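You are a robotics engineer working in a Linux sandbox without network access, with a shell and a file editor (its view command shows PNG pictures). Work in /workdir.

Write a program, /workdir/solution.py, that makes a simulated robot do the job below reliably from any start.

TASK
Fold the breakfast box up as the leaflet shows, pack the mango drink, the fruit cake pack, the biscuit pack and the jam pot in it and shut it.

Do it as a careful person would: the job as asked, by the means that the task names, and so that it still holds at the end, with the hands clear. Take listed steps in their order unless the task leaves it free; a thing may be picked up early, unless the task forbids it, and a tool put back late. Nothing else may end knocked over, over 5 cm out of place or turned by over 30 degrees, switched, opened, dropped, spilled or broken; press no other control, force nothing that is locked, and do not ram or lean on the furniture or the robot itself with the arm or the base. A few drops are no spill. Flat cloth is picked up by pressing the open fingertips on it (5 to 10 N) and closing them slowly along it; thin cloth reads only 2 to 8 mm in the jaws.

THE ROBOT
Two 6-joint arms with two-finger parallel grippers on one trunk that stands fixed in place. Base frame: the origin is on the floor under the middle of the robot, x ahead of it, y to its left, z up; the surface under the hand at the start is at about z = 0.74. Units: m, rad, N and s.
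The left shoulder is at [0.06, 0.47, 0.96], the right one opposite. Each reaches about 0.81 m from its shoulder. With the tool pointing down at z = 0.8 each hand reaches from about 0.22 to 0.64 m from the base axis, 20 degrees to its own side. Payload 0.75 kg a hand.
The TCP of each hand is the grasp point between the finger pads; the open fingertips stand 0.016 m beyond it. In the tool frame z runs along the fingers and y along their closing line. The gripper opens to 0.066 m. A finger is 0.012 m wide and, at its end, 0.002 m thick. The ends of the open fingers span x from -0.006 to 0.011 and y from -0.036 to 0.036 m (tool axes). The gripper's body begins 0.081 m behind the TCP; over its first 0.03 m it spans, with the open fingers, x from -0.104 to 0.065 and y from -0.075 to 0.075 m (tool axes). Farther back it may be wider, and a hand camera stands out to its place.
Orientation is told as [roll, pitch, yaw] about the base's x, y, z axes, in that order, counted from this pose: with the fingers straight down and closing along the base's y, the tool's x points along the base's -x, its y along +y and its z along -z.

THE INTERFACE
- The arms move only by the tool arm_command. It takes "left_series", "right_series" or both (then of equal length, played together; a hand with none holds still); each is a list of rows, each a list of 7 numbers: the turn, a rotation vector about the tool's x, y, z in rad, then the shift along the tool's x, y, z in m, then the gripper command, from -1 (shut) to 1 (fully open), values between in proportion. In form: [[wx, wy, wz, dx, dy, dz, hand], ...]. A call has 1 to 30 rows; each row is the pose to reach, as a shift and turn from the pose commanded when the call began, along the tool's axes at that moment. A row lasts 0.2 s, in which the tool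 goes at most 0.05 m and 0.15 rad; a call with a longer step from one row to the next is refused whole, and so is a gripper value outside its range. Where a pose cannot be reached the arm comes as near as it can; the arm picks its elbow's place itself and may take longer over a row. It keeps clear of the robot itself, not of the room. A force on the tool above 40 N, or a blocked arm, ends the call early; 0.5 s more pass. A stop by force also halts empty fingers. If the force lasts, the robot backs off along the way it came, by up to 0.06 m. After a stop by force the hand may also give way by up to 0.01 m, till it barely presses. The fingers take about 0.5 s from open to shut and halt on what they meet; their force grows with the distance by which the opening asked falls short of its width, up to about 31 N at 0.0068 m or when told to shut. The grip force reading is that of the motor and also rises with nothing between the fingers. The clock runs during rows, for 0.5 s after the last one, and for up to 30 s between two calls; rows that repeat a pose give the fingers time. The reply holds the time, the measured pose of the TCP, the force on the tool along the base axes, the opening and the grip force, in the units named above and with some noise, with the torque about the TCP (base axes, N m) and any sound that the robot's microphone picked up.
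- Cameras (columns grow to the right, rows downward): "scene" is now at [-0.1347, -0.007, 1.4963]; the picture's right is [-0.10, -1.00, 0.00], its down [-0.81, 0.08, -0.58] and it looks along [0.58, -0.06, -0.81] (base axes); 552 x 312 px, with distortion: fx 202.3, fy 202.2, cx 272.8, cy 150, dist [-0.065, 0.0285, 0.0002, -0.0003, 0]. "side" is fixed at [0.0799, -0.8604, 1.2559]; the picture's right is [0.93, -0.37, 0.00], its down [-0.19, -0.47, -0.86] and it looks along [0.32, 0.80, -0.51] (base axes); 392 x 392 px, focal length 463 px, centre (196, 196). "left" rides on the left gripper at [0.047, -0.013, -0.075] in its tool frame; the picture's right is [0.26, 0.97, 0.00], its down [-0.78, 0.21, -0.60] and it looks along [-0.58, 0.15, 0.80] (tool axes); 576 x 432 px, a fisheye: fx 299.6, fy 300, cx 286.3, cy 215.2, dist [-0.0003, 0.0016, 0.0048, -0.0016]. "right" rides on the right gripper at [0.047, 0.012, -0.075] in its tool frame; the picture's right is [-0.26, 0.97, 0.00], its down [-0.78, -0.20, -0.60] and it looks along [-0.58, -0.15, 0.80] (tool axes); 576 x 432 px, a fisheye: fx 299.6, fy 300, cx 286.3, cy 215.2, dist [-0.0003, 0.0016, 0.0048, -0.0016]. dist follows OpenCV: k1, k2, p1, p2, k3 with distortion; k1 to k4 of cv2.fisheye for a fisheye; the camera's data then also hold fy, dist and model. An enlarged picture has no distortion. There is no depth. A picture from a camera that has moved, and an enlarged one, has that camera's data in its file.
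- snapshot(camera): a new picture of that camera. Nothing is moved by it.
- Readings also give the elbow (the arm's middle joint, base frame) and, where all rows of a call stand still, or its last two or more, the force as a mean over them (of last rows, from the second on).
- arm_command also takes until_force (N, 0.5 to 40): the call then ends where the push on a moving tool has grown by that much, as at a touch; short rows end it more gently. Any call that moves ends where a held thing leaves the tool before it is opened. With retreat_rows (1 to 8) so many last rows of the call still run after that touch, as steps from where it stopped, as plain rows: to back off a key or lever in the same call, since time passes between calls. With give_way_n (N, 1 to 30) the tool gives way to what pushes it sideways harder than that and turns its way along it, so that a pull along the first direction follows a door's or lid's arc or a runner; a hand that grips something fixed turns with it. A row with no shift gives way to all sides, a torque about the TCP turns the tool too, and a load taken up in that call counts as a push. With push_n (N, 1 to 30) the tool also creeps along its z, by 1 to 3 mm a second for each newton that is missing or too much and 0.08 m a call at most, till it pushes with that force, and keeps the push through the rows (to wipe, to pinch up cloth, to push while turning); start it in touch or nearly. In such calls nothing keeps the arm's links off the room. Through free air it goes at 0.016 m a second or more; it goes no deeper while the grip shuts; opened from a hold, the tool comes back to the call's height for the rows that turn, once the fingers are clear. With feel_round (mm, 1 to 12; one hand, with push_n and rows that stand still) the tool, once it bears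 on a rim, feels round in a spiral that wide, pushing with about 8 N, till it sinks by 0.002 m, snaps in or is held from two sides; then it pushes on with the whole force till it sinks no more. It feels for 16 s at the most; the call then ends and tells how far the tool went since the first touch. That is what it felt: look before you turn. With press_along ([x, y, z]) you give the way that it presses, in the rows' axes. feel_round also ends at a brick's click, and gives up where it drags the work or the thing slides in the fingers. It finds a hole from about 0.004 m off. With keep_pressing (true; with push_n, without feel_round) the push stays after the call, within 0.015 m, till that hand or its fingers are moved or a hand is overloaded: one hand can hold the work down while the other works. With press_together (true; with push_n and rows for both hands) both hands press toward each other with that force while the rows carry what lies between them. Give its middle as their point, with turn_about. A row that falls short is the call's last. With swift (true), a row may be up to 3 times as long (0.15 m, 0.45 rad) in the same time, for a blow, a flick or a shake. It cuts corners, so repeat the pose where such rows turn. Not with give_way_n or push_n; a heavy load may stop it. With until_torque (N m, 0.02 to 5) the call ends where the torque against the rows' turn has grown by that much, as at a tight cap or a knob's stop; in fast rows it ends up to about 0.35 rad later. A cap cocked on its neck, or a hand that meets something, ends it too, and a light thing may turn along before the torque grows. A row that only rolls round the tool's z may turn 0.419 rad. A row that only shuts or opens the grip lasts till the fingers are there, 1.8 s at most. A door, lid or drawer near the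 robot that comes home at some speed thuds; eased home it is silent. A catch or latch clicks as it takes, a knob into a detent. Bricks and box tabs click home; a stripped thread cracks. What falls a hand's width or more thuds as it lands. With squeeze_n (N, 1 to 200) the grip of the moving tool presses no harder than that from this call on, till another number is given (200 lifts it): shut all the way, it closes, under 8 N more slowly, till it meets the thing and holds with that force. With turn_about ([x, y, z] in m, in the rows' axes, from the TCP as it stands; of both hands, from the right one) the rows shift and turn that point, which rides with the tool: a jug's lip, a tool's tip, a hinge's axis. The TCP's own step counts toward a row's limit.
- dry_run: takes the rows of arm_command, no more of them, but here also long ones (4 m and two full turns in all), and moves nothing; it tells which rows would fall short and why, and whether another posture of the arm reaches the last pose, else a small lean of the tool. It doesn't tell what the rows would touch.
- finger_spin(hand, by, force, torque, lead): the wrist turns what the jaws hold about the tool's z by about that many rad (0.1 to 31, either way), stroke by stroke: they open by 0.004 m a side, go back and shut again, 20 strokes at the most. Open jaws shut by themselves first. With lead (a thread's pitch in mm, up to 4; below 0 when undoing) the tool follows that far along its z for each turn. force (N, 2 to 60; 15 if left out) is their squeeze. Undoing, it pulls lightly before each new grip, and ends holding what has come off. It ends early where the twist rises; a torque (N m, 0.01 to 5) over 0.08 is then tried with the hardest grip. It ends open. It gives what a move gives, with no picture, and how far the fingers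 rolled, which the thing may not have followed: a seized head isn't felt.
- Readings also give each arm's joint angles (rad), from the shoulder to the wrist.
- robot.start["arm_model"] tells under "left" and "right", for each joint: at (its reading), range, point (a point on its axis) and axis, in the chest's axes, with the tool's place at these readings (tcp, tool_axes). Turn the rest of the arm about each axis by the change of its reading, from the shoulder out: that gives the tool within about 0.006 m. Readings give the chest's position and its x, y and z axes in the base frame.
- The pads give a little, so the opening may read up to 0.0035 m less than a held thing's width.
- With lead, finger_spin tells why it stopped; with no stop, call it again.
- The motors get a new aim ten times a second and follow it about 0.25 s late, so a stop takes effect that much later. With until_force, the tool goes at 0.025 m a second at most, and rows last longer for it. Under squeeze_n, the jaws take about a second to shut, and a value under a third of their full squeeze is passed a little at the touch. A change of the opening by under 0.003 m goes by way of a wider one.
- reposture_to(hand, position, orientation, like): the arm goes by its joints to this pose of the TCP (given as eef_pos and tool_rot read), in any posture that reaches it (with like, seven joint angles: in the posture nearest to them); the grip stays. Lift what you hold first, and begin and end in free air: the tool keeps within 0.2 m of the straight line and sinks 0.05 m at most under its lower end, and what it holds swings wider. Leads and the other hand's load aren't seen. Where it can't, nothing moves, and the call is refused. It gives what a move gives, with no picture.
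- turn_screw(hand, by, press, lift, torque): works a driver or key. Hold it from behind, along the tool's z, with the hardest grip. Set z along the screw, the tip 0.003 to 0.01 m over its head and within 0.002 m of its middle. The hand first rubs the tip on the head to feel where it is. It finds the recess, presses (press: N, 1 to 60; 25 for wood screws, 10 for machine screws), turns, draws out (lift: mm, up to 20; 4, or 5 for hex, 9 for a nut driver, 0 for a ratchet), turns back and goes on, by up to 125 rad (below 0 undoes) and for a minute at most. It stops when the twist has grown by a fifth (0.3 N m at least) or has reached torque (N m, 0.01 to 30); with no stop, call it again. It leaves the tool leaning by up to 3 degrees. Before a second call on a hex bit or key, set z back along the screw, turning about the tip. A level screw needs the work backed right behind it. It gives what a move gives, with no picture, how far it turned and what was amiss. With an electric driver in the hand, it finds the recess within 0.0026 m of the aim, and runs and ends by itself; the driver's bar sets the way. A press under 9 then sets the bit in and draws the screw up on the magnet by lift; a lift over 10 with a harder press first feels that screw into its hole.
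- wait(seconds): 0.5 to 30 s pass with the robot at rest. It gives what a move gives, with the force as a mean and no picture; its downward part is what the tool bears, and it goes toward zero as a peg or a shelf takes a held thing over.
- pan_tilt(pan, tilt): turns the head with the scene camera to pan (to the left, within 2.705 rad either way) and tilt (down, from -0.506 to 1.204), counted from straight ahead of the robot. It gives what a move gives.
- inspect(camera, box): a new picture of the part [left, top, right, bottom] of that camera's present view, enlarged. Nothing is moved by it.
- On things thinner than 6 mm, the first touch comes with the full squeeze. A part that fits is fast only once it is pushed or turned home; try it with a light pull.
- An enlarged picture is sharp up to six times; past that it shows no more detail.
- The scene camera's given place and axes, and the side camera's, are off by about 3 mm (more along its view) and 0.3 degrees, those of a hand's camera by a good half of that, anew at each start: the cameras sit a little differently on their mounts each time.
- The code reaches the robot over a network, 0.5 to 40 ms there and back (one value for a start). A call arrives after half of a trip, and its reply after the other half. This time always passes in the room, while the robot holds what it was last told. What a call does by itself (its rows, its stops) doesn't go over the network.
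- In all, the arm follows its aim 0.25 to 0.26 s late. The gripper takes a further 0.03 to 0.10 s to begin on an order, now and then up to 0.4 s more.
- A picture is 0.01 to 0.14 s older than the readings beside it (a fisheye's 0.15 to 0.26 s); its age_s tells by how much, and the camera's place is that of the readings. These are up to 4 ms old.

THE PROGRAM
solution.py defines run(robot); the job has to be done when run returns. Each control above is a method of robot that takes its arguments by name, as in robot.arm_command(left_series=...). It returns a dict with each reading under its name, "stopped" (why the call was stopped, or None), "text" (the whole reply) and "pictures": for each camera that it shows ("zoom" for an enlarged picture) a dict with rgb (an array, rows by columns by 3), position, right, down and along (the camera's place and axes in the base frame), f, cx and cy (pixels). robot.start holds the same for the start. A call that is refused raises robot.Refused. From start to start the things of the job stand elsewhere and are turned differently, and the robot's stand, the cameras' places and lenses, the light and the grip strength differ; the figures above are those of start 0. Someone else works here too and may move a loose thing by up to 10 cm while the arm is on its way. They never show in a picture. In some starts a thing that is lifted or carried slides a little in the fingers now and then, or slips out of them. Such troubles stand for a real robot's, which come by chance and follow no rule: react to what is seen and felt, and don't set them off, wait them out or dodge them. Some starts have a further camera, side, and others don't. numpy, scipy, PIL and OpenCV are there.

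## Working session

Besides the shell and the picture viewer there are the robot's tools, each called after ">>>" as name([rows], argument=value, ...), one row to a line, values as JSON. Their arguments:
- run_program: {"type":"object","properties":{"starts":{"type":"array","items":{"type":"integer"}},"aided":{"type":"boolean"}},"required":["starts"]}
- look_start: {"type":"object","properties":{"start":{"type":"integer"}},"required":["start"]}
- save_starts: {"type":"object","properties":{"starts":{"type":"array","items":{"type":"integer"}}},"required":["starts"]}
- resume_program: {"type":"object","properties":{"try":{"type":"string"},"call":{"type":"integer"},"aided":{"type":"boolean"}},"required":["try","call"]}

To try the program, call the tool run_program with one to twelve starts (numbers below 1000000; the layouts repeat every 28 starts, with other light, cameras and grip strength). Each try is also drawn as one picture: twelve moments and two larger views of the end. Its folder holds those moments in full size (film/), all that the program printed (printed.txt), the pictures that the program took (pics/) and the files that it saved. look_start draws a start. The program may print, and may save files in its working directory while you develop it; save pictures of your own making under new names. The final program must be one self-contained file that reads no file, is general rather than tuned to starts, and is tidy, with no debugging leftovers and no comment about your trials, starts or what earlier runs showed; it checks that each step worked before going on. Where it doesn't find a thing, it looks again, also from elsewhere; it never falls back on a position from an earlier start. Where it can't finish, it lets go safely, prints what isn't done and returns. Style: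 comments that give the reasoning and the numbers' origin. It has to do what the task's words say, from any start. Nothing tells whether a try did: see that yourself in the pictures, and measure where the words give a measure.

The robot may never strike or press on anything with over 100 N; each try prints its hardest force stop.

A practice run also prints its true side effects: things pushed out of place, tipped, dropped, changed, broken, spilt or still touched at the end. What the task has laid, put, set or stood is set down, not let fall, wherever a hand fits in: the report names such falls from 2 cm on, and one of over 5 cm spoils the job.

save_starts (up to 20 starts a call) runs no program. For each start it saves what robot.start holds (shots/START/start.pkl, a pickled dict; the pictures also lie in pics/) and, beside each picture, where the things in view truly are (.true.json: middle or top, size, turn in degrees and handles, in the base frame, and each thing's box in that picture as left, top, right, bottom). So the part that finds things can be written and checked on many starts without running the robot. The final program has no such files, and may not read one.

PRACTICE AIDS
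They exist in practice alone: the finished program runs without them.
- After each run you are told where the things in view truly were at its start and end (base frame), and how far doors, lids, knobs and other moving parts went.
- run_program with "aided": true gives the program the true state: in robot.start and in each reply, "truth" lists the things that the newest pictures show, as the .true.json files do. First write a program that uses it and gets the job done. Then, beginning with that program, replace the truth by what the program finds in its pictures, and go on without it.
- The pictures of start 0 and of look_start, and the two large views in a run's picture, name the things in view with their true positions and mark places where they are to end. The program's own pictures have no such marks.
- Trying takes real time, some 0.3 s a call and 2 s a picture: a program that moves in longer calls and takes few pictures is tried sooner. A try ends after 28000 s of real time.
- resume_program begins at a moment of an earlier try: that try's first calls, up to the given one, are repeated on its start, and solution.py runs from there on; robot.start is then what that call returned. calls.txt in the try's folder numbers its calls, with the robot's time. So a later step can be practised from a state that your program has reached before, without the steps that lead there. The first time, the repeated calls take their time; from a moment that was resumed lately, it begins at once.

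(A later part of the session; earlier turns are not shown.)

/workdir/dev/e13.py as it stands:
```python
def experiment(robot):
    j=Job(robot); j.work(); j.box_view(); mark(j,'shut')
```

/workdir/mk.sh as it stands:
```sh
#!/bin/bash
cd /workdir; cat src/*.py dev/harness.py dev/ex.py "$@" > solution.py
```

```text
truly, at the end (base frame, m): breakfast box middle [0.388, 0.017, 0.741], turned -180.0 degrees; mango drink middle [0.428, 0.039, 0.759], turned -90.0 degrees; breakfast box inside top [0.388, 0.015, 0.743], turned -180.0 degrees; fruit cake pack middle [0.347, 0.04, 0.759], turned -90.0 degrees; biscuit pack middle [0.35, -0.035, 0.756], turned 0.0 degrees; jam pot middle [0.428, -0.044, 0.76], turned 25.0 degrees; breakfast box wall top middle [0.388, 0.105, 0.792], turned to 94.0 degrees (shut 90.0, open 0.0); breakfast box front wall middle [0.388, 0.109, 0.767], turned to 89.5 degrees (shut 90.0, open 0.0); breakfast box back wall middle [0.389, -0.076, 0.767], turned to 87.6 degrees (shut 90.0, open 0.0); breakfast box inner wall middle [0.388, 0.102, 0.767], turned to 85.2 degrees (shut 90.0, open 0.0); breakfast box lid flap middle [0.388, 0.097, 0.766], turned to 85.6 degrees (shut 90.0, open 0.0); breakfast box left front ear middle [0.455, 0.106, 0.767], turned to 89.6 degrees (shut 90.0, open 0.0); breakfast box right back ear middle [0.321, -0.072, 0.767], turned to 89.4 degrees (shut 90.0, open 0.0); breakfast box right front ear middle [0.321, 0.105, 0.767], turned to 89.6 degrees (shut 90.0, open 0.0); breakfast box left back ear middle [0.456, -0.071, 0.767], turned to 89.5 degrees (shut 90.0, open 0.0); breakfast box lid middle [0.388, 0.01, 0.79], turned to 94.1 degrees (shut 90.0, open 0.0)
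truly, parts that move: breakfast box right lid wing turns from 90 (shut) to 0 (open) degrees: 0 at the start, 0 to 154.5 on the way, 90.3 at the end; breakfast box right front ear turns from 90 (shut) to 0 (open) degrees: -0 at the start, -0.4 to 153.1 on the way, 89.6 at the end; breakfast box lid turns from 90 (shut) to 0 (open) degrees: 0 at the start, -3 to 94.1 on the way, 94.1 at the end; breakfast box wall top turns from 90 (shut) to 0 (open) degrees: -0 at the start, -0.2 to 98.3 on the way, 94 at the end; breakfast box front wall turns from 90 (shut) to 0 (open) degrees: -0 at the start, -0.1 to 90.6 on the way, 89.5 at the end; breakfast box inner wall turns from 90 (shut) to 0 (open) degrees: -0 at the start, -0.7 to 111.2 on the way, 85.2 at the end; breakfast box right back ear turns from 90 (shut) to 0 (open) degrees: 0 at the start, -0.6 to 154.1 on the way, 89.4 at the end; breakfast box back wall turns from 90 (shut) to 0 (open) degrees: -0 at the start, -2.2 to 90.5 on the way, 87.6 at the end
The box is folded, packed and shut.

start 118: the program ran to its end; ended at 662 s after 373 calls; force stops 0; side effects: none; picture: runs/068_start118/film.png
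truly, at the start (base frame, m): breakfast box middle [0.406, -0.122, 0.741], turned -11.0 degrees; mango drink middle [0.368, 0.458, 0.756], turned 133.0 degrees; breakfast box inside top [0.406, -0.121, 0.743], turned -11.0 degrees; fruit cake pack middle [0.505, 0.325, 0.756], turned -128.0 degrees; biscuit pack middle [0.301, -0.43, 0.753], turned -105.0 degrees; jam pot middle [0.389, -0.409, 0.757], turned -98.0 degrees; breakfast box left lid wing middle [0.342, 0.128, 0.741], turned to 0.0 degrees (shut 90.0, open 0.0); breakfast box left front ear middle [0.263, -0.214, 0.741], turned to -0.0 degrees (shut 90.0, open 0.0); breakfast box left side middle [0.286, -0.098, 0.741], turned to 0.0 degrees (shut 90.0, open 0.0); breakfast box front wall middle [0.383, -0.237, 0.741], turned to -0.0 degrees (shut 90.0, open 0.0); breakfast box left back ear middle [0.309, 0.016, 0.741], turned to 0.0 degrees (shut 90.0, open 0.0); breakfast box wall top middle [0.377, -0.266, 0.741], turned to -0.0 degrees (shut 90.0, open 0.0); breakfast box lid middle [0.451, 0.102, 0.741], turned to 0.0 degrees (shut 90.0, open 0.0); breakfast box inner wall middle [0.371, -0.293, 0.741], turned to -0.0 degrees (shut 90.0, open 0.0); breakfast box back wall middle [0.429, -0.007, 0.741], turned to -0.0 degrees (shut 90.0, open 0.0); breakfast box lid flap middle [0.472, 0.208, 0.741], turned to 0.0 degrees (shut 90.0, open 0.0)
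truly, at the end (base frame, m): breakfast box middle [0.388, -0.033, 0.741], turned 2.0 degrees; mango drink middle [0.428, 0.004, 0.759], turned -87.0 degrees; breakfast box inside top [0.388, -0.031, 0.743], turned 2.0 degrees; fruit cake pack middle [0.348, 0.004, 0.759], turned -88.0 degrees; biscuit pack middle [0.353, -0.073, 0.756], turned 2.0 degrees; jam pot middle [0.429, -0.074, 0.76], turned 16.0 degrees; breakfast box wall top middle [0.392, -0.121, 0.792], turned to 93.2 degrees (shut 90.0, open 0.0); breakfast box front wall middle [0.392, -0.124, 0.767], turned to 89.5 degrees (shut 90.0, open 0.0); breakfast box back wall middle [0.385, 0.06, 0.767], turned to 87.6 degrees (shut 90.0, open 0.0); breakfast box inner wall middle [0.392, -0.117, 0.767], turned to 86.0 degrees (shut 90.0, open 0.0); breakfast box lid flap middle [0.392, -0.113, 0.765], turned to 85.2 degrees (shut 90.0, open 0.0); breakfast box left front ear middle [0.325, -0.124, 0.767], turned to 89.6 degrees (shut 90.0, open 0.0); breakfast box right front ear middle [0.459, -0.118, 0.767], turned to 89.6 degrees (shut 90.0, open 0.0); breakfast box left back ear middle [0.317, 0.053, 0.767], turned to 89.4 degrees (shut 90.0, open 0.0); breakfast box right back ear middle [0.453, 0.059, 0.767], turned to 89.4 degrees (shut 90.0, open 0.0); breakfast box lid middle [0.388, -0.025, 0.789], turned to 94.5 degrees (shut 90.0, open 0.0)
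truly, parts that move: breakfast box left lid wing turns from 90 (shut) to 0 (open) degrees: 0 at the start, 0 to 154.2 on the way, 90.1 at the end; breakfast box left front ear turns from 90 (shut) to 0 (open) degrees: -0 at the start, -1.6 to 152.2 on the way, 89.6 at the end; breakfast box left side turns from 90 (shut) to 0 (open) degrees: 0 at the start, 0 to 135.1 on the way, 89.6 at the end; breakfast box front wall turns from 90 (shut) to 0 (open) degrees: -0 at the start, -0.1 to 90.4 on the way, 89.5 at the end; breakfast box left back ear turns from 90 (shut) to 0 (open) degrees: 0 at the start, -1.5 to 156.3 on the way, 89.4 at the end; breakfast box wall top turns from 90 (shut) to 0 (open) degrees: -0 at the start, -0.6 to 97 on the way, 93.2 at the end; breakfast box lid turns from 90 (shut) to 0 (open) degrees: 0 at the start, -2.6 to 94.5 on the way, 94.5 at the end; breakfast box inner wall turns from 90 (shut) to 0 (open) degrees: -0 at the start, -0.1 to 111.1 on the way, 86 at the end
The box is folded, packed and shut.

start 119: the program ran to its end; ended at 770 s after 431 calls; force stops 0; side effects: none; picture: runs/068_start119/film.png
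truly, at the start (base frame, m): breakfast box middle [0.462, 0.07, 0.741], turned -175.0 degrees; mango drink middle [0.319, 0.318, 0.756], turned 78.0 degrees; breakfast box inside top [0.462, 0.068, 0.743], turned -175.0 degrees; fruit cake pack middle [0.329, 0.442, 0.756], turned -48.0 degrees; biscuit pack middle [0.327, -0.371, 0.753], turned -134.0 degrees; jam pot middle [0.445, -0.479, 0.757], turned 174.0 degrees; breakfast box right front ear middle [0.329, 0.175, 0.741], turned to -0.0 degrees (shut 90.0, open 0.0); breakfast box wall top middle [0.448, 0.215, 0.741], turned to -0.0 degrees (shut 90.0, open 0.0); breakfast box inner wall middle [0.446, 0.244, 0.741], turned to -0.0 degrees (shut 90.0, open 0.0); breakfast box front wall middle [0.451, 0.187, 0.741], turned to -0.0 degrees (shut 90.0, open 0.0); breakfast box right side middle [0.341, 0.058, 0.741], turned to 0.0 degrees (shut 90.0, open 0.0); breakfast box left front ear middle [0.572, 0.198, 0.741], turned to -0.0 degrees (shut 90.0, open 0.0); breakfast box right back ear middle [0.352, -0.058, 0.741], turned to 0.0 degrees (shut 90.0, open 0.0); breakfast box left side middle [0.584, 0.081, 0.741], turned to 0.0 degrees (shut 90.0, open 0.0); breakfast box right lid wing middle [0.373, -0.172, 0.741], turned to 0.0 degrees (shut 90.0, open 0.0); breakfast box back wall middle [0.473, -0.047, 0.741], turned to -0.0 degrees (shut 90.0, open 0.0)
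truly, at the end (base frame, m): breakfast box middle [0.448, 0.062, 0.741], turned -170.0 degrees; mango drink middle [0.477, 0.104, 0.759], turned 100.0 degrees; breakfast box inside top [0.448, 0.06, 0.743], turned -170.0 degrees; fruit cake pack middle [0.399, 0.091, 0.759], turned -80.0 degrees; biscuit pack middle [0.413, 0.009, 0.756], turned 9.0 degrees; jam pot middle [0.495, 0.018, 0.76], turned -124.0 degrees; breakfast box lid flap middle [0.48, -0.132, 0.949], turned to 58.4 degrees (shut 90.0, open 0.0); breakfast box wall top middle [0.433, 0.149, 0.793], turned to 90.2 degrees (shut 90.0, open 0.0); breakfast box front wall middle [0.432, 0.152, 0.767], turned to 89.4 degrees (shut 90.0, open 0.0); breakfast box right lid wing middle [0.382, -0.103, 0.866], turned to 90.0 degrees (shut 90.0, open 0.0); breakfast box right front ear middle [0.366, 0.137, 0.767], turned to 89.6 degrees (shut 90.0, open 0.0); breakfast box inner wall middle [0.433, 0.145, 0.767], turned to 89.0 degrees (shut 90.0, open 0.0); breakfast box left front ear middle [0.499, 0.16, 0.767], turned to 89.6 degrees (shut 90.0, open 0.0); breakfast box lid middle [0.476, -0.104, 0.854], turned to 19.6 degrees (shut 90.0, open 0.0); breakfast box right side middle [0.352, 0.045, 0.767], turned to 89.4 degrees (shut 90.0, open 0.0); breakfast box left lid wing middle [0.567, -0.072, 0.866], turned to 78.9 degrees (shut 90.0, open 0.0)
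truly, parts that move: breakfast box right front ear turns from 90 (shut) to 0 (open) degrees: -0 at the start, -0.1 to 152.3 on the way, 89.6 at the end; breakfast box wall top turns from 90 (shut) to 0 (open) degrees: -0 at the start, -0.9 to 98.3 on the way, 90.2 at the end; breakfast box inner wall turns from 90 (shut) to 0 (open) degrees: -0 at the start, -1.4 to 111.1 on the way, 89 at the end; breakfast box front wall turns from 90 (shut) to 0 (open) degrees: -0 at the start, -0.1 to 90.5 on the way, 89.4 at the end; breakfast box right side turns from 90 (shut) to 0 (open) degrees: 0 at the start, 0 to 133.5 on the way, 89.4 at the end; breakfast box left front ear turns from 90 (shut) to 0 (open) degrees: -0 at the start, -0.4 to 146.7 on the way, 89.6 at the end; breakfast box right back ear turns from 90 (shut) to 0 (open) degrees: 0 at the start, -0.3 to 158.2 on the way, 89.7 at the end; breakfast box left side turns from 90 (shut) to 0 (open) degrees: 0 at the start, 0 to 134.4 on the way, 89.3 at the end
Trying again: a wing sits on a side wall.
Trying again: a wing sits on a side wall.
Trying again: a wing sits on a side wall.
Trying again: a wing sits on a side wall.
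Trying again: a wing sits on a side wall.
Giving up: a wing sits on a side wall. Not done: shutting the lid.

start 120: the program ran to its end; ended at 669 s after 384 calls; force stops 0; side effects: none; picture: runs/068_start120/film.png
truly, at the start (base frame, m): breakfast box middle [0.403, 0.111, 0.741], turned 169.0 degrees; mango drink middle [0.311, 0.506, 0.756], turned 35.0 degrees; breakfast box inside top [0.403, 0.109, 0.743], turned 169.0 degrees; fruit cake pack middle [0.515, 0.509, 0.756], turned 132.0 degrees; biscuit pack middle [0.317, -0.327, 0.753], turned 112.0 degrees; jam pot middle [0.508, -0.281, 0.757], turned -107.0 degrees; breakfast box inner wall middle [0.436, 0.283, 0.741], turned to -0.0 degrees (shut 90.0, open 0.0); breakfast box back wall middle [0.382, -0.004, 0.741], turned to -0.0 degrees (shut 90.0, open 0.0); breakfast box wall top middle [0.43, 0.255, 0.741], turned to -0.0 degrees (shut 90.0, open 0.0); breakfast box lid middle [0.361, -0.114, 0.741], turned to 0.0 degrees (shut 90.0, open 0.0); breakfast box right back ear middle [0.262, 0.019, 0.741], turned to 0.0 degrees (shut 90.0, open 0.0); breakfast box right lid wing middle [0.25, -0.097, 0.741], turned to 0.0 degrees (shut 90.0, open 0.0); breakfast box front wall middle [0.425, 0.226, 0.741], turned to -0.0 degrees (shut 90.0, open 0.0); breakfast box left back ear middle [0.502, -0.026, 0.741], turned to 0.0 degrees (shut 90.0, open 0.0); breakfast box left front ear middle [0.545, 0.204, 0.741], turned to -0.0 degrees (shut 90.0, open 0.0); breakfast box left lid wing middle [0.47, -0.138, 0.741], turned to 0.0 degrees (shut 90.0, open 0.0)
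truly, at the end (base frame, m): breakfast box middle [0.394, 0.017, 0.741], turned 180.0 degrees; mango drink middle [0.434, 0.04, 0.759], turned 90.0 degrees; breakfast box inside top [0.394, 0.015, 0.743], turned 180.0 degrees; fruit cake pack middle [0.353, 0.039, 0.759], turned 90.0 degrees; biscuit pack middle [0.358, -0.033, 0.756], turned 179.0 degrees; jam pot middle [0.433, -0.044, 0.76], turned 147.0 degrees; breakfast box wall top middle [0.394, 0.105, 0.792], turned to 94.1 degrees (shut 90.0, open 0.0); breakfast box front wall middle [0.394, 0.109, 0.767], turned to 89.5 degrees (shut 90.0, open 0.0); breakfast box back wall middle [0.394, -0.076, 0.767], turned to 87.6 degrees (shut 90.0, open 0.0); breakfast box inner wall middle [0.394, 0.101, 0.767], turned to 85.0 degrees (shut 90.0, open 0.0); breakfast box lid flap middle [0.394, 0.097, 0.765], turned to 85.2 degrees (shut 90.0, open 0.0); breakfast box left front ear middle [0.461, 0.105, 0.767], turned to 89.6 degrees (shut 90.0, open 0.0); breakfast box right front ear middle [0.327, 0.105, 0.767], turned to 89.6 degrees (shut 90.0, open 0.0); breakfast box left back ear middle [0.462, -0.072, 0.767], turned to 89.5 degrees (shut 90.0, open 0.0); breakfast box lid middle [0.394, 0.01, 0.789], turned to 94.5 degrees (shut 90.0, open 0.0); breakfast box right lid wing middle [0.302, 0.012, 0.769], turned to 89.6 degrees (shut 90.0, open 0.0)
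truly, parts that move: breakfast box inner wall turns from 90 (shut) to 0 (open) degrees: -0 at the start, -0 to 112.1 on the way, 85 at the end; breakfast box back wall turns from 90 (shut) to 0 (open) degrees: -0 at the start, -2.2 to 90.5 on the way, 87.6 at the end; breakfast box wall top turns from 90 (shut) to 0 (open) degrees: -0 at the start, -0.2 to 98 on the way, 94.1 at the end; breakfast box lid turns from 90 (shut) to 0 (open) degrees: 0 at the start, -2.8 to 94.5 on the way, 94.5 at the end; breakfast box right back ear turns from 90 (shut) to 0 (open) degrees: 0 at the start, -1.6 to 158.5 on the way, 89.5 at the end; breakfast box right lid wing turns from 90 (shut) to 0 (open) degrees: 0 at the start, -0.1 to 154.6 on the way, 89.6 at the end; breakfast box front wall turns from 90 (shut) to 0 (open) degrees: -0 at the start, -0.2 to 90.7 on the way, 89.5 at the end; breakfast box left back ear turns from 90 (shut) to 0 (open) degrees: 0 at the start, -1.1 to 154.4 on the way, 89.5 at the end
The box is folded, packed and shut.

start 121: the program ran to its end; ended at 676 s after 383 calls; force stops 0; side effects: none; picture: runs/068_start121/film.png
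truly, at the start (base frame, m): breakfast box middle [0.361, 0.012, 0.741], turned 159.0 degrees; mango drink middle [0.326, 0.35, 0.756], turned -116.0 degrees; breakfast box inside top [0.36, 0.01, 0.743], turned 159.0 degrees; fruit cake pack middle [0.486, 0.461, 0.756], turned -2.0 degrees; biscuit pack middle [0.421, -0.432, 0.753], turned -95.0 degrees; jam pot middle [0.556, -0.32, 0.757], turned 13.0 degrees; breakfast box back wall middle [0.319, -0.098, 0.741], turned to -0.0 degrees (shut 90.0, open 0.0); breakfast box lid middle [0.278, -0.202, 0.741], turned to 0.0 degrees (shut 90.0, open 0.0); breakfast box left back ear middle [0.432, -0.141, 0.741], turned to 0.0 degrees (shut 90.0, open 0.0); breakfast box left lid wing middle [0.381, -0.246, 0.741], turned to 0.0 degrees (shut 90.0, open 0.0); breakfast box right back ear middle [0.205, -0.053, 0.741], turned to 0.0 degrees (shut 90.0, open 0.0); breakfast box inner wall middle [0.424, 0.175, 0.741], turned to -0.0 degrees (shut 90.0, open 0.0); breakfast box wall top middle [0.414, 0.148, 0.741], turned to -0.0 degrees (shut 90.0, open 0.0); breakfast box right front ear middle [0.289, 0.165, 0.741], turned to -0.0 degrees (shut 90.0, open 0.0); breakfast box left side middle [0.475, -0.032, 0.741], turned to 0.0 degrees (shut 90.0, open 0.0); breakfast box right lid wing middle [0.172, -0.165, 0.741], turned to 0.0 degrees (shut 90.0, open 0.0)
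truly, at the end (base frame, m): breakfast box middle [0.396, 0.017, 0.741], turned -180.0 degrees; mango drink middle [0.434, 0.038, 0.759], turned -90.0 degrees; breakfast box inside top [0.396, 0.016, 0.743], turned -180.0 degrees; fruit cake pack middle [0.356, 0.04, 0.759], turned -90.0 degrees; biscuit pack middle [0.357, -0.034, 0.756], turned -180.0 degrees; jam pot middle [0.437, -0.043, 0.76], turned -151.0 degrees; breakfast box wall top middle [0.396, 0.106, 0.792], turned to 90.9 degrees (shut 90.0, open 0.0); breakfast box front wall middle [0.396, 0.109, 0.767], turned to 89.4 degrees (shut 90.0, open 0.0); breakfast box back wall middle [0.396, -0.075, 0.767], turned to 87.6 degrees (shut 90.0, open 0.0); breakfast box inner wall middle [0.396, 0.102, 0.767], turned to 88.3 degrees (shut 90.0, open 0.0); breakfast box lid flap middle [0.396, 0.098, 0.767], turned to 86.0 degrees (shut 90.0, open 0.0); breakfast box right front ear middle [0.328, 0.105, 0.767], turned to 89.6 degrees (shut 90.0, open 0.0); breakfast box left front ear middle [0.463, 0.106, 0.767], turned to 89.6 degrees (shut 90.0, open 0.0); breakfast box right back ear middle [0.328, -0.071, 0.767], turned to 89.5 degrees (shut 90.0, open 0.0); breakfast box left back ear middle [0.465, -0.071, 0.767], turned to 89.5 degrees (shut 90.0, open 0.0); breakfast box lid middle [0.396, 0.01, 0.79], turned to 93.7 degrees (shut 90.0, open 0.0)
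truly, parts that move: breakfast box back wall turns from 90 (shut) to 0 (open) degrees: -0 at the start, -2.2 to 90.5 on the way, 87.6 at the end; breakfast box lid turns from 90 (shut) to 0 (open) degrees: 0 at the start, -2.8 to 93.7 on the way, 93.7 at the end; breakfast box left back ear turns from 90 (shut) to 0 (open) degrees: 0 at the start, -0.8 to 158.1 on the way, 89.5 at the end; breakfast box left lid wing turns from 90 (shut) to 0 (open) degrees: 0 at the start, 0 to 153.4 on the way, 89.6 at the end; breakfast box right back ear turns from 90 (shut) to 0 (open) degrees: 0 at the start, -0.5 to 155.4 on the way, 89.5 at the end; breakfast box inner wall turns from 90 (shut) to 0 (open) degrees: -0 at the start, -0.6 to 112.4 on the way, 88.3 at the end; breakfast box wall top turns from 90 (shut) to 0 (open) degrees: -0 at the start, -0.1 to 98.2 on the way, 90.9 at the end; breakfast box right front ear turns from 90 (shut) to 0 (open) degrees: -0 at the start, -0.4 to 152.4 on the way, 89.6 at the end
The box is folded, packed and shut.

start 122: the program ran to its end; ended at 649 s after 373 calls; force stops 0; side effects: none; picture: runs/068_start122/film.png
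truly, at the start (base frame, m): breakfast box middle [0.374, 0.068, 0.741], turned -155.0 degrees; mango drink middle [0.298, 0.478, 0.756], turned 60.0 degrees; breakfast box inside top [0.374, 0.066, 0.743], turned -155.0 degrees; fruit cake pack middle [0.512, 0.349, 0.756], turned 18.0 degrees; biscuit pack middle [0.372, -0.36, 0.753], turned 133.0 degrees; jam pot middle [0.364, -0.505, 0.757], turned -141.0 degrees; breakfast box front wall middle [0.325, 0.174, 0.741], turned to -0.0 degrees (shut 90.0, open 0.0); breakfast box wall top middle [0.312, 0.2, 0.741], turned to -0.0 degrees (shut 90.0, open 0.0); breakfast box right back ear middle [0.312, -0.09, 0.741], turned to 0.0 degrees (shut 90.0, open 0.0); breakfast box left front ear middle [0.435, 0.225, 0.741], turned to -0.0 degrees (shut 90.0, open 0.0); breakfast box inner wall middle [0.301, 0.226, 0.741], turned to -0.0 degrees (shut 90.0, open 0.0); breakfast box back wall middle [0.423, -0.039, 0.741], turned to -0.0 degrees (shut 90.0, open 0.0); breakfast box right lid wing middle [0.37, -0.191, 0.741], turned to 0.0 degrees (shut 90.0, open 0.0); breakfast box left side middle [0.485, 0.119, 0.741], turned to 0.0 degrees (shut 90.0, open 0.0); breakfast box right side middle [0.263, 0.016, 0.741], turned to 0.0 degrees (shut 90.0, open 0.0); breakfast box lid middle [0.47, -0.141, 0.741], turned to 0.0 degrees (shut 90.0, open 0.0)
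truly, at the end (base frame, m): breakfast box middle [0.391, 0.02, 0.741], turned -179.0 degrees; mango drink middle [0.43, 0.036, 0.759], turned -89.0 degrees; breakfast box inside top [0.391, 0.018, 0.743], turned -179.0 degrees; fruit cake pack middle [0.35, 0.048, 0.759], turned 91.0 degrees; biscuit pack middle [0.357, -0.031, 0.756], turned -179.0 degrees; jam pot middle [0.434, -0.039, 0.76], turned -163.0 degrees; breakfast box wall top middle [0.39, 0.109, 0.792], turned to 94.2 degrees (shut 90.0, open 0.0); breakfast box front wall middle [0.39, 0.112, 0.767], turned to 89.5 degrees (shut 90.0, open 0.0); breakfast box back wall middle [0.393, -0.073, 0.767], turned to 87.6 degrees (shut 90.0, open 0.0); breakfast box inner wall middle [0.39, 0.105, 0.767], turned to 85.0 degrees (shut 90.0, open 0.0); breakfast box lid flap middle [0.39, 0.1, 0.765], turned to 85.2 degrees (shut 90.0, open 0.0); breakfast box right front ear middle [0.322, 0.107, 0.767], turned to 89.6 degrees (shut 90.0, open 0.0); breakfast box left front ear middle [0.457, 0.11, 0.767], turned to 89.6 degrees (shut 90.0, open 0.0); breakfast box right back ear middle [0.325, -0.07, 0.767], turned to 89.5 degrees (shut 90.0, open 0.0); breakfast box left back ear middle [0.461, -0.067, 0.767], turned to 89.5 degrees (shut 90.0, open 0.0); breakfast box lid middle [0.391, 0.013, 0.789], turned to 94.5 degrees (shut 90.0, open 0.0)
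truly, parts that move: breakfast box front wall turns from 90 (shut) to 0 (open) degrees: -0 at the start, -0.1 to 90.5 on the way, 89.5 at the end; breakfast box wall top turns from 90 (shut) to 0 (open) degrees: -0 at the start, -2 to 97 on the way, 94.2 at the end; breakfast box right back ear turns from 90 (shut) to 0 (open) degrees: 0 at the start, -0.4 to 158.4 on the way, 89.5 at the end; breakfast box left front ear turns from 90 (shut) to 0 (open) degrees: -0 at the start, -0.8 to 147.7 on the way, 89.6 at the end; breakfast box inner wall turns from 90 (shut) to 0 (open) degrees: -0 at the start, -2.4 to 111.9 on the way, 85 at the end; breakfast box back wall turns from 90 (shut) to 0 (open) degrees: -0 at the start, -2.2 to 90.5 on the way, 87.6 at the end; breakfast box right lid wing turns from 90 (shut) to 0 (open) degrees: 0 at the start, -0.1 to 152.4 on the way, 89.2 at the end; breakfast box left side turns from 90 (shut) to 0 (open) degrees: 0 at the start, 0 to 134.6 on the way, 89.7 at the end
The box is folded, packed and shut.

start 124: the program ran to its end; ended at 735 s after 421 calls; force stops 0; side effects: none; picture: runs/068_start124/film.png
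truly, at the start (base frame, m): breakfast box middle [0.417, 0.165, 0.741], turned 158.0 degrees; mango drink middle [0.322, 0.39, 0.756], turned -163.0 degrees; breakfast box inside top [0.416, 0.164, 0.743], turned 158.0 degrees; fruit cake pack middle [0.591, 0.371, 0.756], turned 124.0 degrees; biscuit pack middle [0.305, -0.286, 0.753], turned 43.0 degrees; jam pot middle [0.395, -0.323, 0.757], turned -144.0 degrees; breakfast box lid middle [0.332, -0.048, 0.741], turned to 0.0 degrees (shut 90.0, open 0.0); breakfast box left lid wing middle [0.434, -0.092, 0.741], turned to 0.0 degrees (shut 90.0, open 0.0); breakfast box lid flap middle [0.292, -0.148, 0.741], turned to 0.0 degrees (shut 90.0, open 0.0); breakfast box back wall middle [0.373, 0.056, 0.741], turned to -0.0 degrees (shut 90.0, open 0.0); breakfast box right lid wing middle [0.227, -0.009, 0.741], turned to 0.0 degrees (shut 90.0, open 0.0); breakfast box left back ear middle [0.487, 0.012, 0.741], turned to 0.0 degrees (shut 90.0, open 0.0); breakfast box right side middle [0.303, 0.211, 0.741], turned to 0.0 degrees (shut 90.0, open 0.0); breakfast box right back ear middle [0.26, 0.102, 0.741], turned to 0.0 degrees (shut 90.0, open 0.0); breakfast box front wall middle [0.46, 0.274, 0.741], turned to -0.0 degrees (shut 90.0, open 0.0); breakfast box right front ear middle [0.347, 0.32, 0.741], turned to -0.0 degrees (shut 90.0, open 0.0)
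truly, at the end (base frame, m): breakfast box middle [0.39, 0.024, 0.741], turned -179.0 degrees; mango drink middle [0.43, 0.045, 0.759], turned -89.0 degrees; breakfast box inside top [0.39, 0.023, 0.743], turned -179.0 degrees; fruit cake pack middle [0.351, 0.047, 0.759], turned 91.0 degrees; biscuit pack middle [0.346, -0.026, 0.756], turned -179.0 degrees; jam pot middle [0.43, -0.035, 0.76], turned 49.0 degrees; breakfast box wall top middle [0.389, 0.113, 0.792], turned to 93.1 degrees (shut 90.0, open 0.0); breakfast box front wall middle [0.389, 0.116, 0.767], turned to 89.5 degrees (shut 90.0, open 0.0); breakfast box back wall middle [0.392, -0.068, 0.767], turned to 87.9 degrees (shut 90.0, open 0.0); breakfast box inner wall middle [0.389, 0.109, 0.767], turned to 86.1 degrees (shut 90.0, open 0.0); breakfast box lid flap middle [0.389, 0.105, 0.765], turned to 85.4 degrees (shut 90.0, open 0.0); breakfast box right front ear middle [0.321, 0.112, 0.767], turned to 89.6 degrees (shut 90.0, open 0.0); breakfast box left front ear middle [0.456, 0.114, 0.767], turned to 89.6 degrees (shut 90.0, open 0.0); breakfast box right back ear middle [0.324, -0.065, 0.767], turned to 89.5 degrees (shut 90.0, open 0.0); breakfast box left back ear middle [0.46, -0.063, 0.767], turned to 89.5 degrees (shut 90.0, open 0.0); breakfast box lid middle [0.39, 0.017, 0.789], turned to 94.3 degrees (shut 90.0, open 0.0)
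truly, parts that move: breakfast box lid turns from 90 (shut) to 0 (open) degrees: 0 at the start, -2.7 to 94.3 on the way, 94.3 at the end; breakfast box left lid wing turns from 90 (shut) to 0 (open) degrees: 0 at the start, 0 to 150.2 on the way, 88 at the end; breakfast box lid flap turns from 90 (shut) to 0 (open) degrees: 0 at the start, -32.9 to 108 on the way, 85.4 at the end; breakfast box back wall turns from 90 (shut) to 0 (open) degrees: -0 at the start, -2.2 to 90.5 on the way, 87.9 at the end; breakfast box right lid wing turns from 90 (shut) to 0 (open) degrees: 0 at the start, 0 to 154.4 on the way, 89.8 at the end; breakfast box left back ear turns from 90 (shut) to 0 (open) degrees: 0 at the start, -0.9 to 155.6 on the way, 89.5 at the end; breakfast box right side turns from 90 (shut) to 0 (open) degrees: 0 at the start, 0 to 135.9 on the way, 89.6 at the end; breakfast box right back ear turns from 90 (shut) to 0 (open) degrees: 0 at the start, -2.8 to 159.8 on the way, 89.5 at the end
The box is folded, packed and shut.
```

```bash
cd /workdir && cp solution.py keep/solution_068.py; ls runs/068_start119 runs/068_start119/pics | tail -32 | tr '\n' ' '; sed -n '1,3p' runs/068_start119/calls.txt | cut -c1-250; grep -n -B3 -A1 "limit" runs/068_start112/calls.txt runs/068_start113/calls.txt | cut -c1-220; sed -n '350,385p' runs/068_start119/calls.txt | cut -c1-160
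```

```text
383_left.json 383_left.png 392_left.json 392_left.png 393_zoom.json 393_zoom.png 395_zoom.json 395_zoom.png 396_scene.json 396_scene.png 398_zoom.json 398_zoom.png 410_scene.json 410_scene.png 412_zoom.json 412_zoom.png 423_scene.json 423_scene.png 425_zoom.json 425_zoom.png 436_scene.json 436_scene.png 438_zoom.json 438_zoom.png 449_scene.json 449_scene.png 451_zoom.json 451_zoom.png 462_scene.json 462_scene.png 464_zoom.json 464_zoom.png 1 3.4 s arm_command
2 4.1 s reposture_to
3 4.9 s reposture_to
350 619.8 s arm_command
351 619.8 s snapshot
352 620.0 s inspect
353 624.7 s arm_command
354 624.7 s inspect
355 625.0 s snapshot
356 626.8 s arm_command
357 626.8 s inspect
358 630.6 s arm_command
359 631.8 s arm_command
360 636.3 s arm_command
361 637.0 s arm_command
362 639.4 s arm_command
363 640.5 s arm_command
364 641.9 s arm_command
365 644.0 s arm_command
366 647.8 s arm_command
367 648.8 s pan_tilt
368 649.8 s wait
369 649.8 s snapshot
370 652.8 s arm_command
371 652.8 s inspect
372 656.5 s arm_command
373 657.6 s arm_command
374 661.8 s arm_command
375 662.9 s arm_command
376 664.0 s arm_command
377 665.4 s arm_command
378 667.5 s arm_command
379 672.1 s arm_command
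380 673.1 s pan_tilt
381 674.1 s wait
382 674.2 s snapshot
383 677.0 s arm_command
384 677.0 s inspect
385 680.7 s arm_command
```

View /workdir/runs/068_start119/film.png

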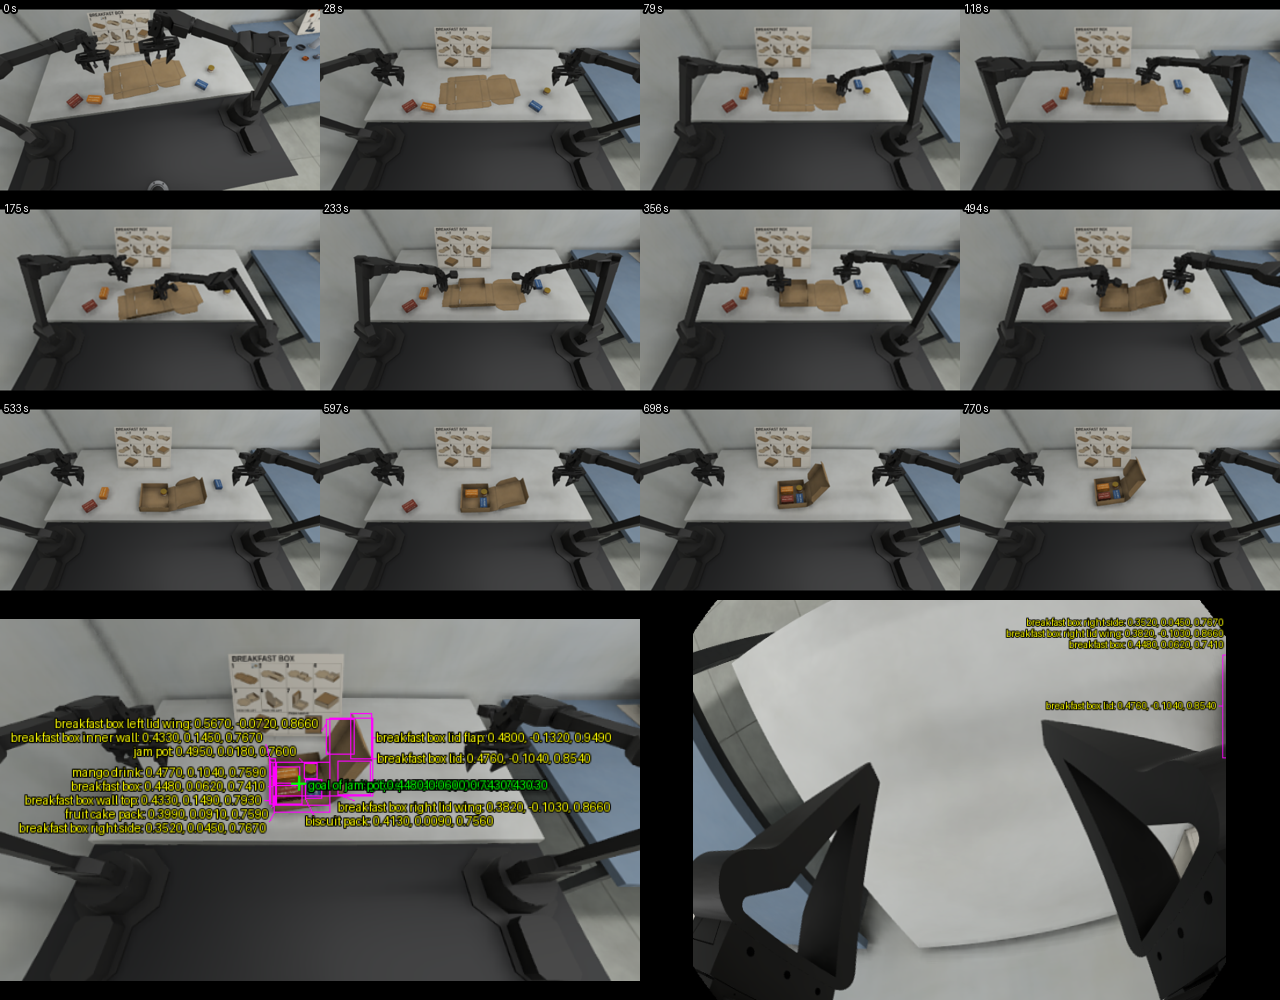

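```bash
cd /workdir && ./mk.sh dev/e13.py; grep -h "has far wing" runs/067_*/dev.txt | awk 'NR%2==0' | sed 's/front=.*wingR/wingR/' | cut -c1-150; grep -h "MARK fold_wing16" runs/06[4-7]_*/dev.txt | grep -o "wing[RL]=[0-9.?]*" | paste - - | tr '\n' ';'; for s in 112 113; do grep -n pan_tilt runs/068_start$s/calls.txt; done
```

```text
has far wing 263 473.6 r [-63.7 187.2 166.6] F [-5. -3. -0.] 2.2 wingR=154.9? wingL=152.5 err[-2.1 -0.7 -1.1] tilt 1
has far wing 297 533.1 r [-64.7 188.7 167.8] F [-3. -1.  0.] 2.6 wingR=90.2? wingL=150.9 err[ 4.  -2.3 -0.2] tilt 1
has far wing 254 455.5 r [-64.5 186.7 167.4] F [-3. -2.  0.] 2.1 wingR=154.3? wingL=152.0 err[-1.6 -0.7 -1.3] tilt 2
has far wing 269 471.2 r [-64.7 187.2 167.6] F [-3. -2.  0.] 2.7 wingR=153.4? wingL=150.7 err[ 1.7  4.7 -0.6] tilt 2
has far wing 268 481.4 r [-64.2 187.2 166.2] F [-5. -3.  1.] 2.4 wingR=89.9? wingL=152.9 err[-0.2 -2.2 -0.5] tilt 1
has far wing 266 470.6 r [-65.  187.9 166.1] F [-5. -3. -0.] 2.6 wingR=90.1? wingL=151.2 err[-1.5 -2.7 -1.1] tilt 1
has far wing 268 489.8 r [-63.9 187.9 167.3] F [-4. -2. -1.] 2.2 wingR=153.7? wingL=152.7 err[-5.9 -4.5 -0.8] tilt 1
has far wing 273 485.2 r [-65.5 188.3 168.1] F [-5. -2.  1.] 2.5 wingR=89.8? wingL=151.2 err[-7.3  0.3  0. ] tilt 1
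has far wing 248 443.1 r [-62.6 186.8 167.7] F [-4. -2. -0.] 2.1 wingR=90.0? wingL=152.3 err[ 2.2 -0.6 -1. ] tilt 2
has far wing 265 469.1 r [-65.  187.1 166.2] F [-6. -2.  0.] 2.6 wingR=89.9? wingL=151.3 err[0.4 0.9 0. ] tilt 1
has far wing 259 467.7 r [-66.7 189.1 166. ] F [-6. -1.  1.] 2.8 wingR=89.8? wingL=149.8 err[-1.2 -3.7 -0.6] tilt 1
has far wing 256 447.2 l [-64.3 187.2 166.4] F [-4. -4. -0.] 2.0 wingR=153.7 wingL=89.2? err[-0.2  0.8  1.9] tilt 1
wingR=90.1?	wingL=88.6;wingR=90.5?	wingL=89.2;wingR=89.0	wingL=153.7?;wingR=90.1?	wingL=89.0;wingR=154.4?	wingL=88.3;wingR=88.1	wingL=90.3?;wingR=89.5?	wingL=89.7;wingR=90.0?	wingL=89.2;wingR=152.5?	wingL=88.6;wingR=90.2?	wingL=88.7;wingR=89.3	wingL=152.9?;wingR=154.8?	wingL=88.3;wingR=89.6?	wingL=88.3;wingR=90.0?	wingL=89.7;wingR=153.8?	wingL=87.6;wingR=90.2?	wingL=88.5;wingR=89.3?	wingL=87.8;wingR=89.8?	wingL=89.1;wingR=154.5?	wingL=89.1;wingR=154.9?	wingL=89.4;wingR=90.2?	wingL=88.4;wingR=154.3?	wingL=89.0;wingR=153.4?	wingL=88.3;wingR=89.9?	wingL=89.4;wingR=90.1?	wingL=88.6;wingR=153.7?	wingL=89.4;wingR=89.8?	wingL=88.5;wingR=90.0?	wingL=89.2;wingR=89.9?	wingL=88.7;wingR=89.8?	wingL=87.9;wingR=89.9	wingL=89.2?;4:4 5.2 s pan_tilt
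67:67 91.5 s pan_tilt
4:4 6.0 s pan_tilt
80:80 105.6 s pan_tilt
```

>>> run_program(starts=[119,112,113], aided=true)

```text
start 119: the program ran to its end; ended at 675 s after 383 calls; force stops 0; side effects: none; picture: runs/069_start119/film.png
truly, at the start (base frame, m): breakfast box middle [0.462, 0.07, 0.741], turned -175.0 degrees; mango drink middle [0.319, 0.318, 0.756], turned 78.0 degrees; breakfast box inside top [0.462, 0.068, 0.743], turned -175.0 degrees; fruit cake pack middle [0.329, 0.442, 0.756], turned -48.0 degrees; biscuit pack middle [0.327, -0.371, 0.753], turned -134.0 degrees; jam pot middle [0.445, -0.479, 0.757], turned 174.0 degrees; breakfast box right front ear middle [0.329, 0.175, 0.741], turned to -0.0 degrees (shut 90.0, open 0.0); breakfast box wall top middle [0.448, 0.215, 0.741], turned to -0.0 degrees (shut 90.0, open 0.0); breakfast box inner wall middle [0.446, 0.244, 0.741], turned to -0.0 degrees (shut 90.0, open 0.0); breakfast box front wall middle [0.451, 0.187, 0.741], turned to -0.0 degrees (shut 90.0, open 0.0); breakfast box right side middle [0.341, 0.058, 0.741], turned to 0.0 degrees (shut 90.0, open 0.0); breakfast box left front ear middle [0.572, 0.198, 0.741], turned to -0.0 degrees (shut 90.0, open 0.0); breakfast box right back ear middle [0.352, -0.058, 0.741], turned to 0.0 degrees (shut 90.0, open 0.0); breakfast box left side middle [0.584, 0.081, 0.741], turned to 0.0 degrees (shut 90.0, open 0.0); breakfast box right lid wing middle [0.373, -0.172, 0.741], turned to 0.0 degrees (shut 90.0, open 0.0); breakfast box back wall middle [0.473, -0.047, 0.741], turned to -0.0 degrees (shut 90.0, open 0.0)
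truly, at the end (base frame, m): breakfast box middle [0.389, 0.022, 0.741], turned -179.0 degrees; mango drink middle [0.427, 0.049, 0.759], turned 91.0 degrees; breakfast box inside top [0.389, 0.02, 0.743], turned -179.0 degrees; fruit cake pack middle [0.347, 0.046, 0.759], turned -90.0 degrees; biscuit pack middle [0.347, -0.029, 0.756], turned 1.0 degrees; jam pot middle [0.429, -0.034, 0.76], turned -163.0 degrees; breakfast box wall top middle [0.387, 0.111, 0.792], turned to 92.3 degrees (shut 90.0, open 0.0); breakfast box front wall middle [0.387, 0.114, 0.767], turned to 89.5 degrees (shut 90.0, open 0.0); breakfast box back wall middle [0.39, -0.071, 0.767], turned to 87.7 degrees (shut 90.0, open 0.0); breakfast box inner wall middle [0.388, 0.107, 0.767], turned to 86.9 degrees (shut 90.0, open 0.0); breakfast box lid flap middle [0.388, 0.102, 0.765], turned to 85.2 degrees (shut 90.0, open 0.0); breakfast box right front ear middle [0.32, 0.11, 0.767], turned to 89.6 degrees (shut 90.0, open 0.0); breakfast box left front ear middle [0.454, 0.111, 0.767], turned to 89.6 degrees (shut 90.0, open 0.0); breakfast box right back ear middle [0.322, -0.067, 0.767], turned to 89.5 degrees (shut 90.0, open 0.0); breakfast box left back ear middle [0.457, -0.066, 0.767], turned to 89.6 degrees (shut 90.0, open 0.0); breakfast box lid middle [0.389, 0.015, 0.789], turned to 94.5 degrees (shut 90.0, open 0.0)
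truly, parts that move: breakfast box right front ear turns from 90 (shut) to 0 (open) degrees: -0 at the start, -0.2 to 155 on the way, 89.6 at the end; breakfast box wall top turns from 90 (shut) to 0 (open) degrees: -0 at the start, -0.5 to 97.4 on the way, 92.3 at the end; breakfast box inner wall turns from 90 (shut) to 0 (open) degrees: -0 at the start, -1.7 to 114.4 on the way, 86.9 at the end; breakfast box front wall turns from 90 (shut) to 0 (open) degrees: -0 at the start, -0.1 to 90.5 on the way, 89.5 at the end; breakfast box right side turns from 90 (shut) to 0 (open) degrees: 0 at the start, 0 to 134.2 on the way, 89.5 at the end; breakfast box left front ear turns from 90 (shut) to 0 (open) degrees: -0 at the start, -0.5 to 145.8 on the way, 89.6 at the end; breakfast box right back ear turns from 90 (shut) to 0 (open) degrees: 0 at the start, -0.4 to 158.8 on the way, 89.5 at the end; breakfast box left side turns from 90 (shut) to 0 (open) degrees: 0 at the start, 0 to 134.5 on the way, 90.5 at the end

start 112: the program ran to its end; ended at 697 s after 398 calls; force stops 0; side effects: none; picture: runs/069_start112/film.png
truly, at the start (base frame, m): breakfast box middle [0.427, 0.033, 0.741], turned 153.0 degrees; mango drink middle [0.417, 0.458, 0.756], turned -59.0 degrees; breakfast box inside top [0.426, 0.031, 0.743], turned 153.0 degrees; fruit cake pack middle [0.487, 0.315, 0.756], turned 129.0 degrees; biscuit pack middle [0.303, -0.462, 0.753], turned 128.0 degrees; jam pot middle [0.486, -0.341, 0.757], turned 38.0 degrees; breakfast box right front ear middle [0.371, 0.192, 0.741], turned to -0.0 degrees (shut 90.0, open 0.0); breakfast box right side middle [0.318, 0.087, 0.741], turned to 0.0 degrees (shut 90.0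, open 0.0); breakfast box front wall middle [0.48, 0.138, 0.741], turned to -0.0 degrees (shut 90.0, open 0.0); breakfast box wall top middle [0.492, 0.163, 0.741], turned to -0.0 degrees (shut 90.0, open 0.0); breakfast box inner wall middle [0.505, 0.189, 0.741], turned to -0.0 degrees (shut 90.0, open 0.0); breakfast box lid middle [0.324, -0.172, 0.741], turned to 0.0 degrees (shut 90.0, open 0.0); breakfast box left lid wing middle [0.423, -0.225, 0.741], turned to 0.0 degrees (shut 90.0, open 0.0); breakfast box back wall middle [0.374, -0.072, 0.741], turned to -0.0 degrees (shut 90.0, open 0.0); breakfast box lid flap middle [0.276, -0.268, 0.741], turned to 0.0 degrees (shut 90.0, open 0.0); breakfast box left back ear middle [0.484, -0.126, 0.741], turned to 0.0 degrees (shut 90.0, open 0.0)
truly, at the end (base frame, m): breakfast box middle [0.391, 0.02, 0.741], turned -178.0 degrees; mango drink middle [0.429, 0.039, 0.759], turned -90.0 degrees; breakfast box inside top [0.391, 0.018, 0.743], turned -178.0 degrees; fruit cake pack middle [0.349, 0.036, 0.759], turned 92.0 degrees; biscuit pack middle [0.354, -0.031, 0.756], turned -179.0 degrees; jam pot middle [0.432, -0.037, 0.76], turned 174.0 degrees; breakfast box wall top middle [0.388, 0.109, 0.792], turned to 93.6 degrees (shut 90.0, open 0.0); breakfast box front wall middle [0.388, 0.112, 0.767], turned to 89.5 degrees (shut 90.0, open 0.0); breakfast box back wall middle [0.393, -0.073, 0.767], turned to 87.6 degrees (shut 90.0, open 0.0); breakfast box inner wall middle [0.388, 0.105, 0.767], turned to 85.6 degrees (shut 90.0, open 0.0); breakfast box lid flap middle [0.388, 0.1, 0.765], turned to 85.2 degrees (shut 90.0, open 0.0); breakfast box left front ear middle [0.455, 0.11, 0.767],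 turned to 89.6 degrees (shut 90.0, open 0.0); breakfast box right front ear middle [0.321, 0.106, 0.767], turned to 89.6 degrees (shut 90.0, open 0.0); breakfast box right back ear middle [0.325, -0.07, 0.767], turned to 89.4 degrees (shut 90.0, open 0.0); breakfast box left back ear middle [0.461, -0.066, 0.767], turned to 89.4 degrees (shut 90.0, open 0.0); breakfast box lid middle [0.391, 0.013, 0.789], turned to 94.5 degrees (shut 90.0, open 0.0)
truly, parts that move: breakfast box right front ear turns from 90 (shut) to 0 (open) degrees: -0 at the start, -0.7 to 151.6 on the way, 89.6 at the end; breakfast box right side turns from 90 (shut) to 0 (open) degrees: 0 at the start, 0 to 134.5 on the way, 89.6 at the end; breakfast box front wall turns from 90 (shut) to 0 (open) degrees: -0 at the start, -0 to 90.9 on the way, 89.5 at the end; breakfast box wall top turns from 90 (shut) to 0 (open) degrees: -0 at the start, -0.2 to 98.1 on the way, 93.6 at the end; breakfast box inner wall turns from 90 (shut) to 0 (open) degrees: -0 at the start, -0.1 to 112.7 on the way, 85.6 at the end; breakfast box lid turns from 90 (shut) to 0 (open) degrees: 0 at the start, -2.7 to 94.5 on the way, 94.5 at the end; breakfast box left lid wing turns from 90 (shut) to 0 (open) degrees: 0 at the start, -0.3 to 151.1 on the way, 88.5 at the end; breakfast box back wall turns from 90 (shut) to 0 (open) degrees: -0 at the start, -2.2 to 90.5 on the way, 87.6 at the end

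start 113: the program ran to its end; ended at 665 s after 379 calls; force stops 0; side effects: none; picture: runs/069_start113/film.png
truly, at the start (base frame, m): breakfast box middle [0.453, 0.088, 0.741], turned 153.0 degrees; mango drink middle [0.408, 0.4, 0.756], turned 78.0 degrees; breakfast box inside top [0.452, 0.086, 0.743], turned 153.0 degrees; fruit cake pack middle [0.591, 0.446, 0.756], turned -105.0 degrees; biscuit pack middle [0.472, -0.266, 0.753], turned -144.0 degrees; jam pot middle [0.45, -0.42, 0.757], turned -70.0 degrees; breakfast box right side middle [0.345, 0.144, 0.741], turned to 0.0 degrees (shut 90.0, open 0.0); breakfast box right front ear middle [0.399, 0.248, 0.741], turned to -0.0 degrees (shut 90.0, open 0.0); breakfast box front wall middle [0.507, 0.192, 0.741], turned to -0.0 degrees (shut 90.0, open 0.0); breakfast box wall top middle [0.52, 0.218, 0.741], turned to -0.0 degrees (shut 90.0, open 0.0); breakfast box right back ear middle [0.291, 0.04, 0.741], turned to 0.0 degrees (shut 90.0, open 0.0); breakfast box inner wall middle [0.534, 0.243, 0.741], turned to -0.0 degrees (shut 90.0, open 0.0); breakfast box right lid wing middle [0.247, -0.067, 0.741], turned to 0.0 degrees (shut 90.0, open 0.0); breakfast box back wall middle [0.399, -0.016, 0.741], turned to -0.0 degrees (shut 90.0, open 0.0); breakfast box lid middle [0.348, -0.116, 0.741], turned to -0.0 degrees (shut 90.0, open 0.0); breakfast box lid flap middle [0.298, -0.211, 0.741], turned to 0.0 degrees (shut 90.0, open 0.0)
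truly, at the end (base frame, m): breakfast box middle [0.39, 0.022, 0.741], turned -179.0 degrees; mango drink middle [0.429, 0.043, 0.759], turned 91.0 degrees; breakfast box inside top [0.39, 0.021, 0.743], turned -179.0 degrees; fruit cake pack middle [0.351, 0.045, 0.759], turned -91.0 degrees; biscuit pack middle [0.349, -0.029, 0.756], turned 1.0 degrees; jam pot middle [0.43, -0.033, 0.76], turned 74.0 degrees; breakfast box wall top middle [0.388, 0.111, 0.792], turned to 94.0 degrees (shut 90.0, open 0.0); breakfast box front wall middle [0.388, 0.114, 0.767], turned to 89.5 degrees (shut 90.0, open 0.0); breakfast box back wall middle [0.392, -0.07, 0.767], turned to 87.6 degrees (shut 90.0, open 0.0); breakfast box inner wall middle [0.388, 0.107, 0.767], turned to 85.2 degrees (shut 90.0, open 0.0); breakfast box lid flap middle [0.388, 0.102, 0.765], turned to 85.2 degrees (shut 90.0, open 0.0); breakfast box right front ear middle [0.32, 0.109, 0.767], turned to 89.6 degrees (shut 90.0, open 0.0); breakfast box left front ear middle [0.455, 0.112, 0.767], turned to 89.6 degrees (shut 90.0, open 0.0); breakfast box right back ear middle [0.323, -0.068, 0.767], turned to 89.5 degrees (shut 90.0, open 0.0); breakfast box left back ear middle [0.459, -0.065, 0.767], turned to 89.5 degrees (shut 90.0, open 0.0); breakfast box lid middle [0.39, 0.015, 0.789], turned to 94.5 degrees (shut 90.0, open 0.0)
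truly, parts that move: breakfast box right side turns from 90 (shut) to 0 (open) degrees: 0 at the start, 0 to 134.9 on the way, 89.7 at the end; breakfast box right front ear turns from 90 (shut) to 0 (open) degrees: -0 at the start, -1.4 to 150 on the way, 89.6 at the end; breakfast box front wall turns from 90 (shut) to 0 (open) degrees: -0 at the start, -0 to 90.5 on the way, 89.5 at the end; breakfast box wall top turns from 90 (shut) to 0 (open) degrees: -0 at the start, -0.4 to 97.9 on the way, 94 at the end; breakfast box right back ear turns from 90 (shut) to 0 (open) degrees: 0 at the start, -1.4 to 158.9 on the way, 89.5 at the end; breakfast box inner wall turns from 90 (shut) to 0 (open) degrees: -0 at the start, -0 to 110.5 on the way, 85.2 at the end; breakfast box right lid wing turns from 90 (shut) to 0 (open) degrees: 0 at the start, 0 to 154.6 on the way, 90.3 at the end; breakfast box back wall turns from 90 (shut) to 0 (open) degrees: -0 at the start, -2.2 to 90.5 on the way, 87.6 at the end
```

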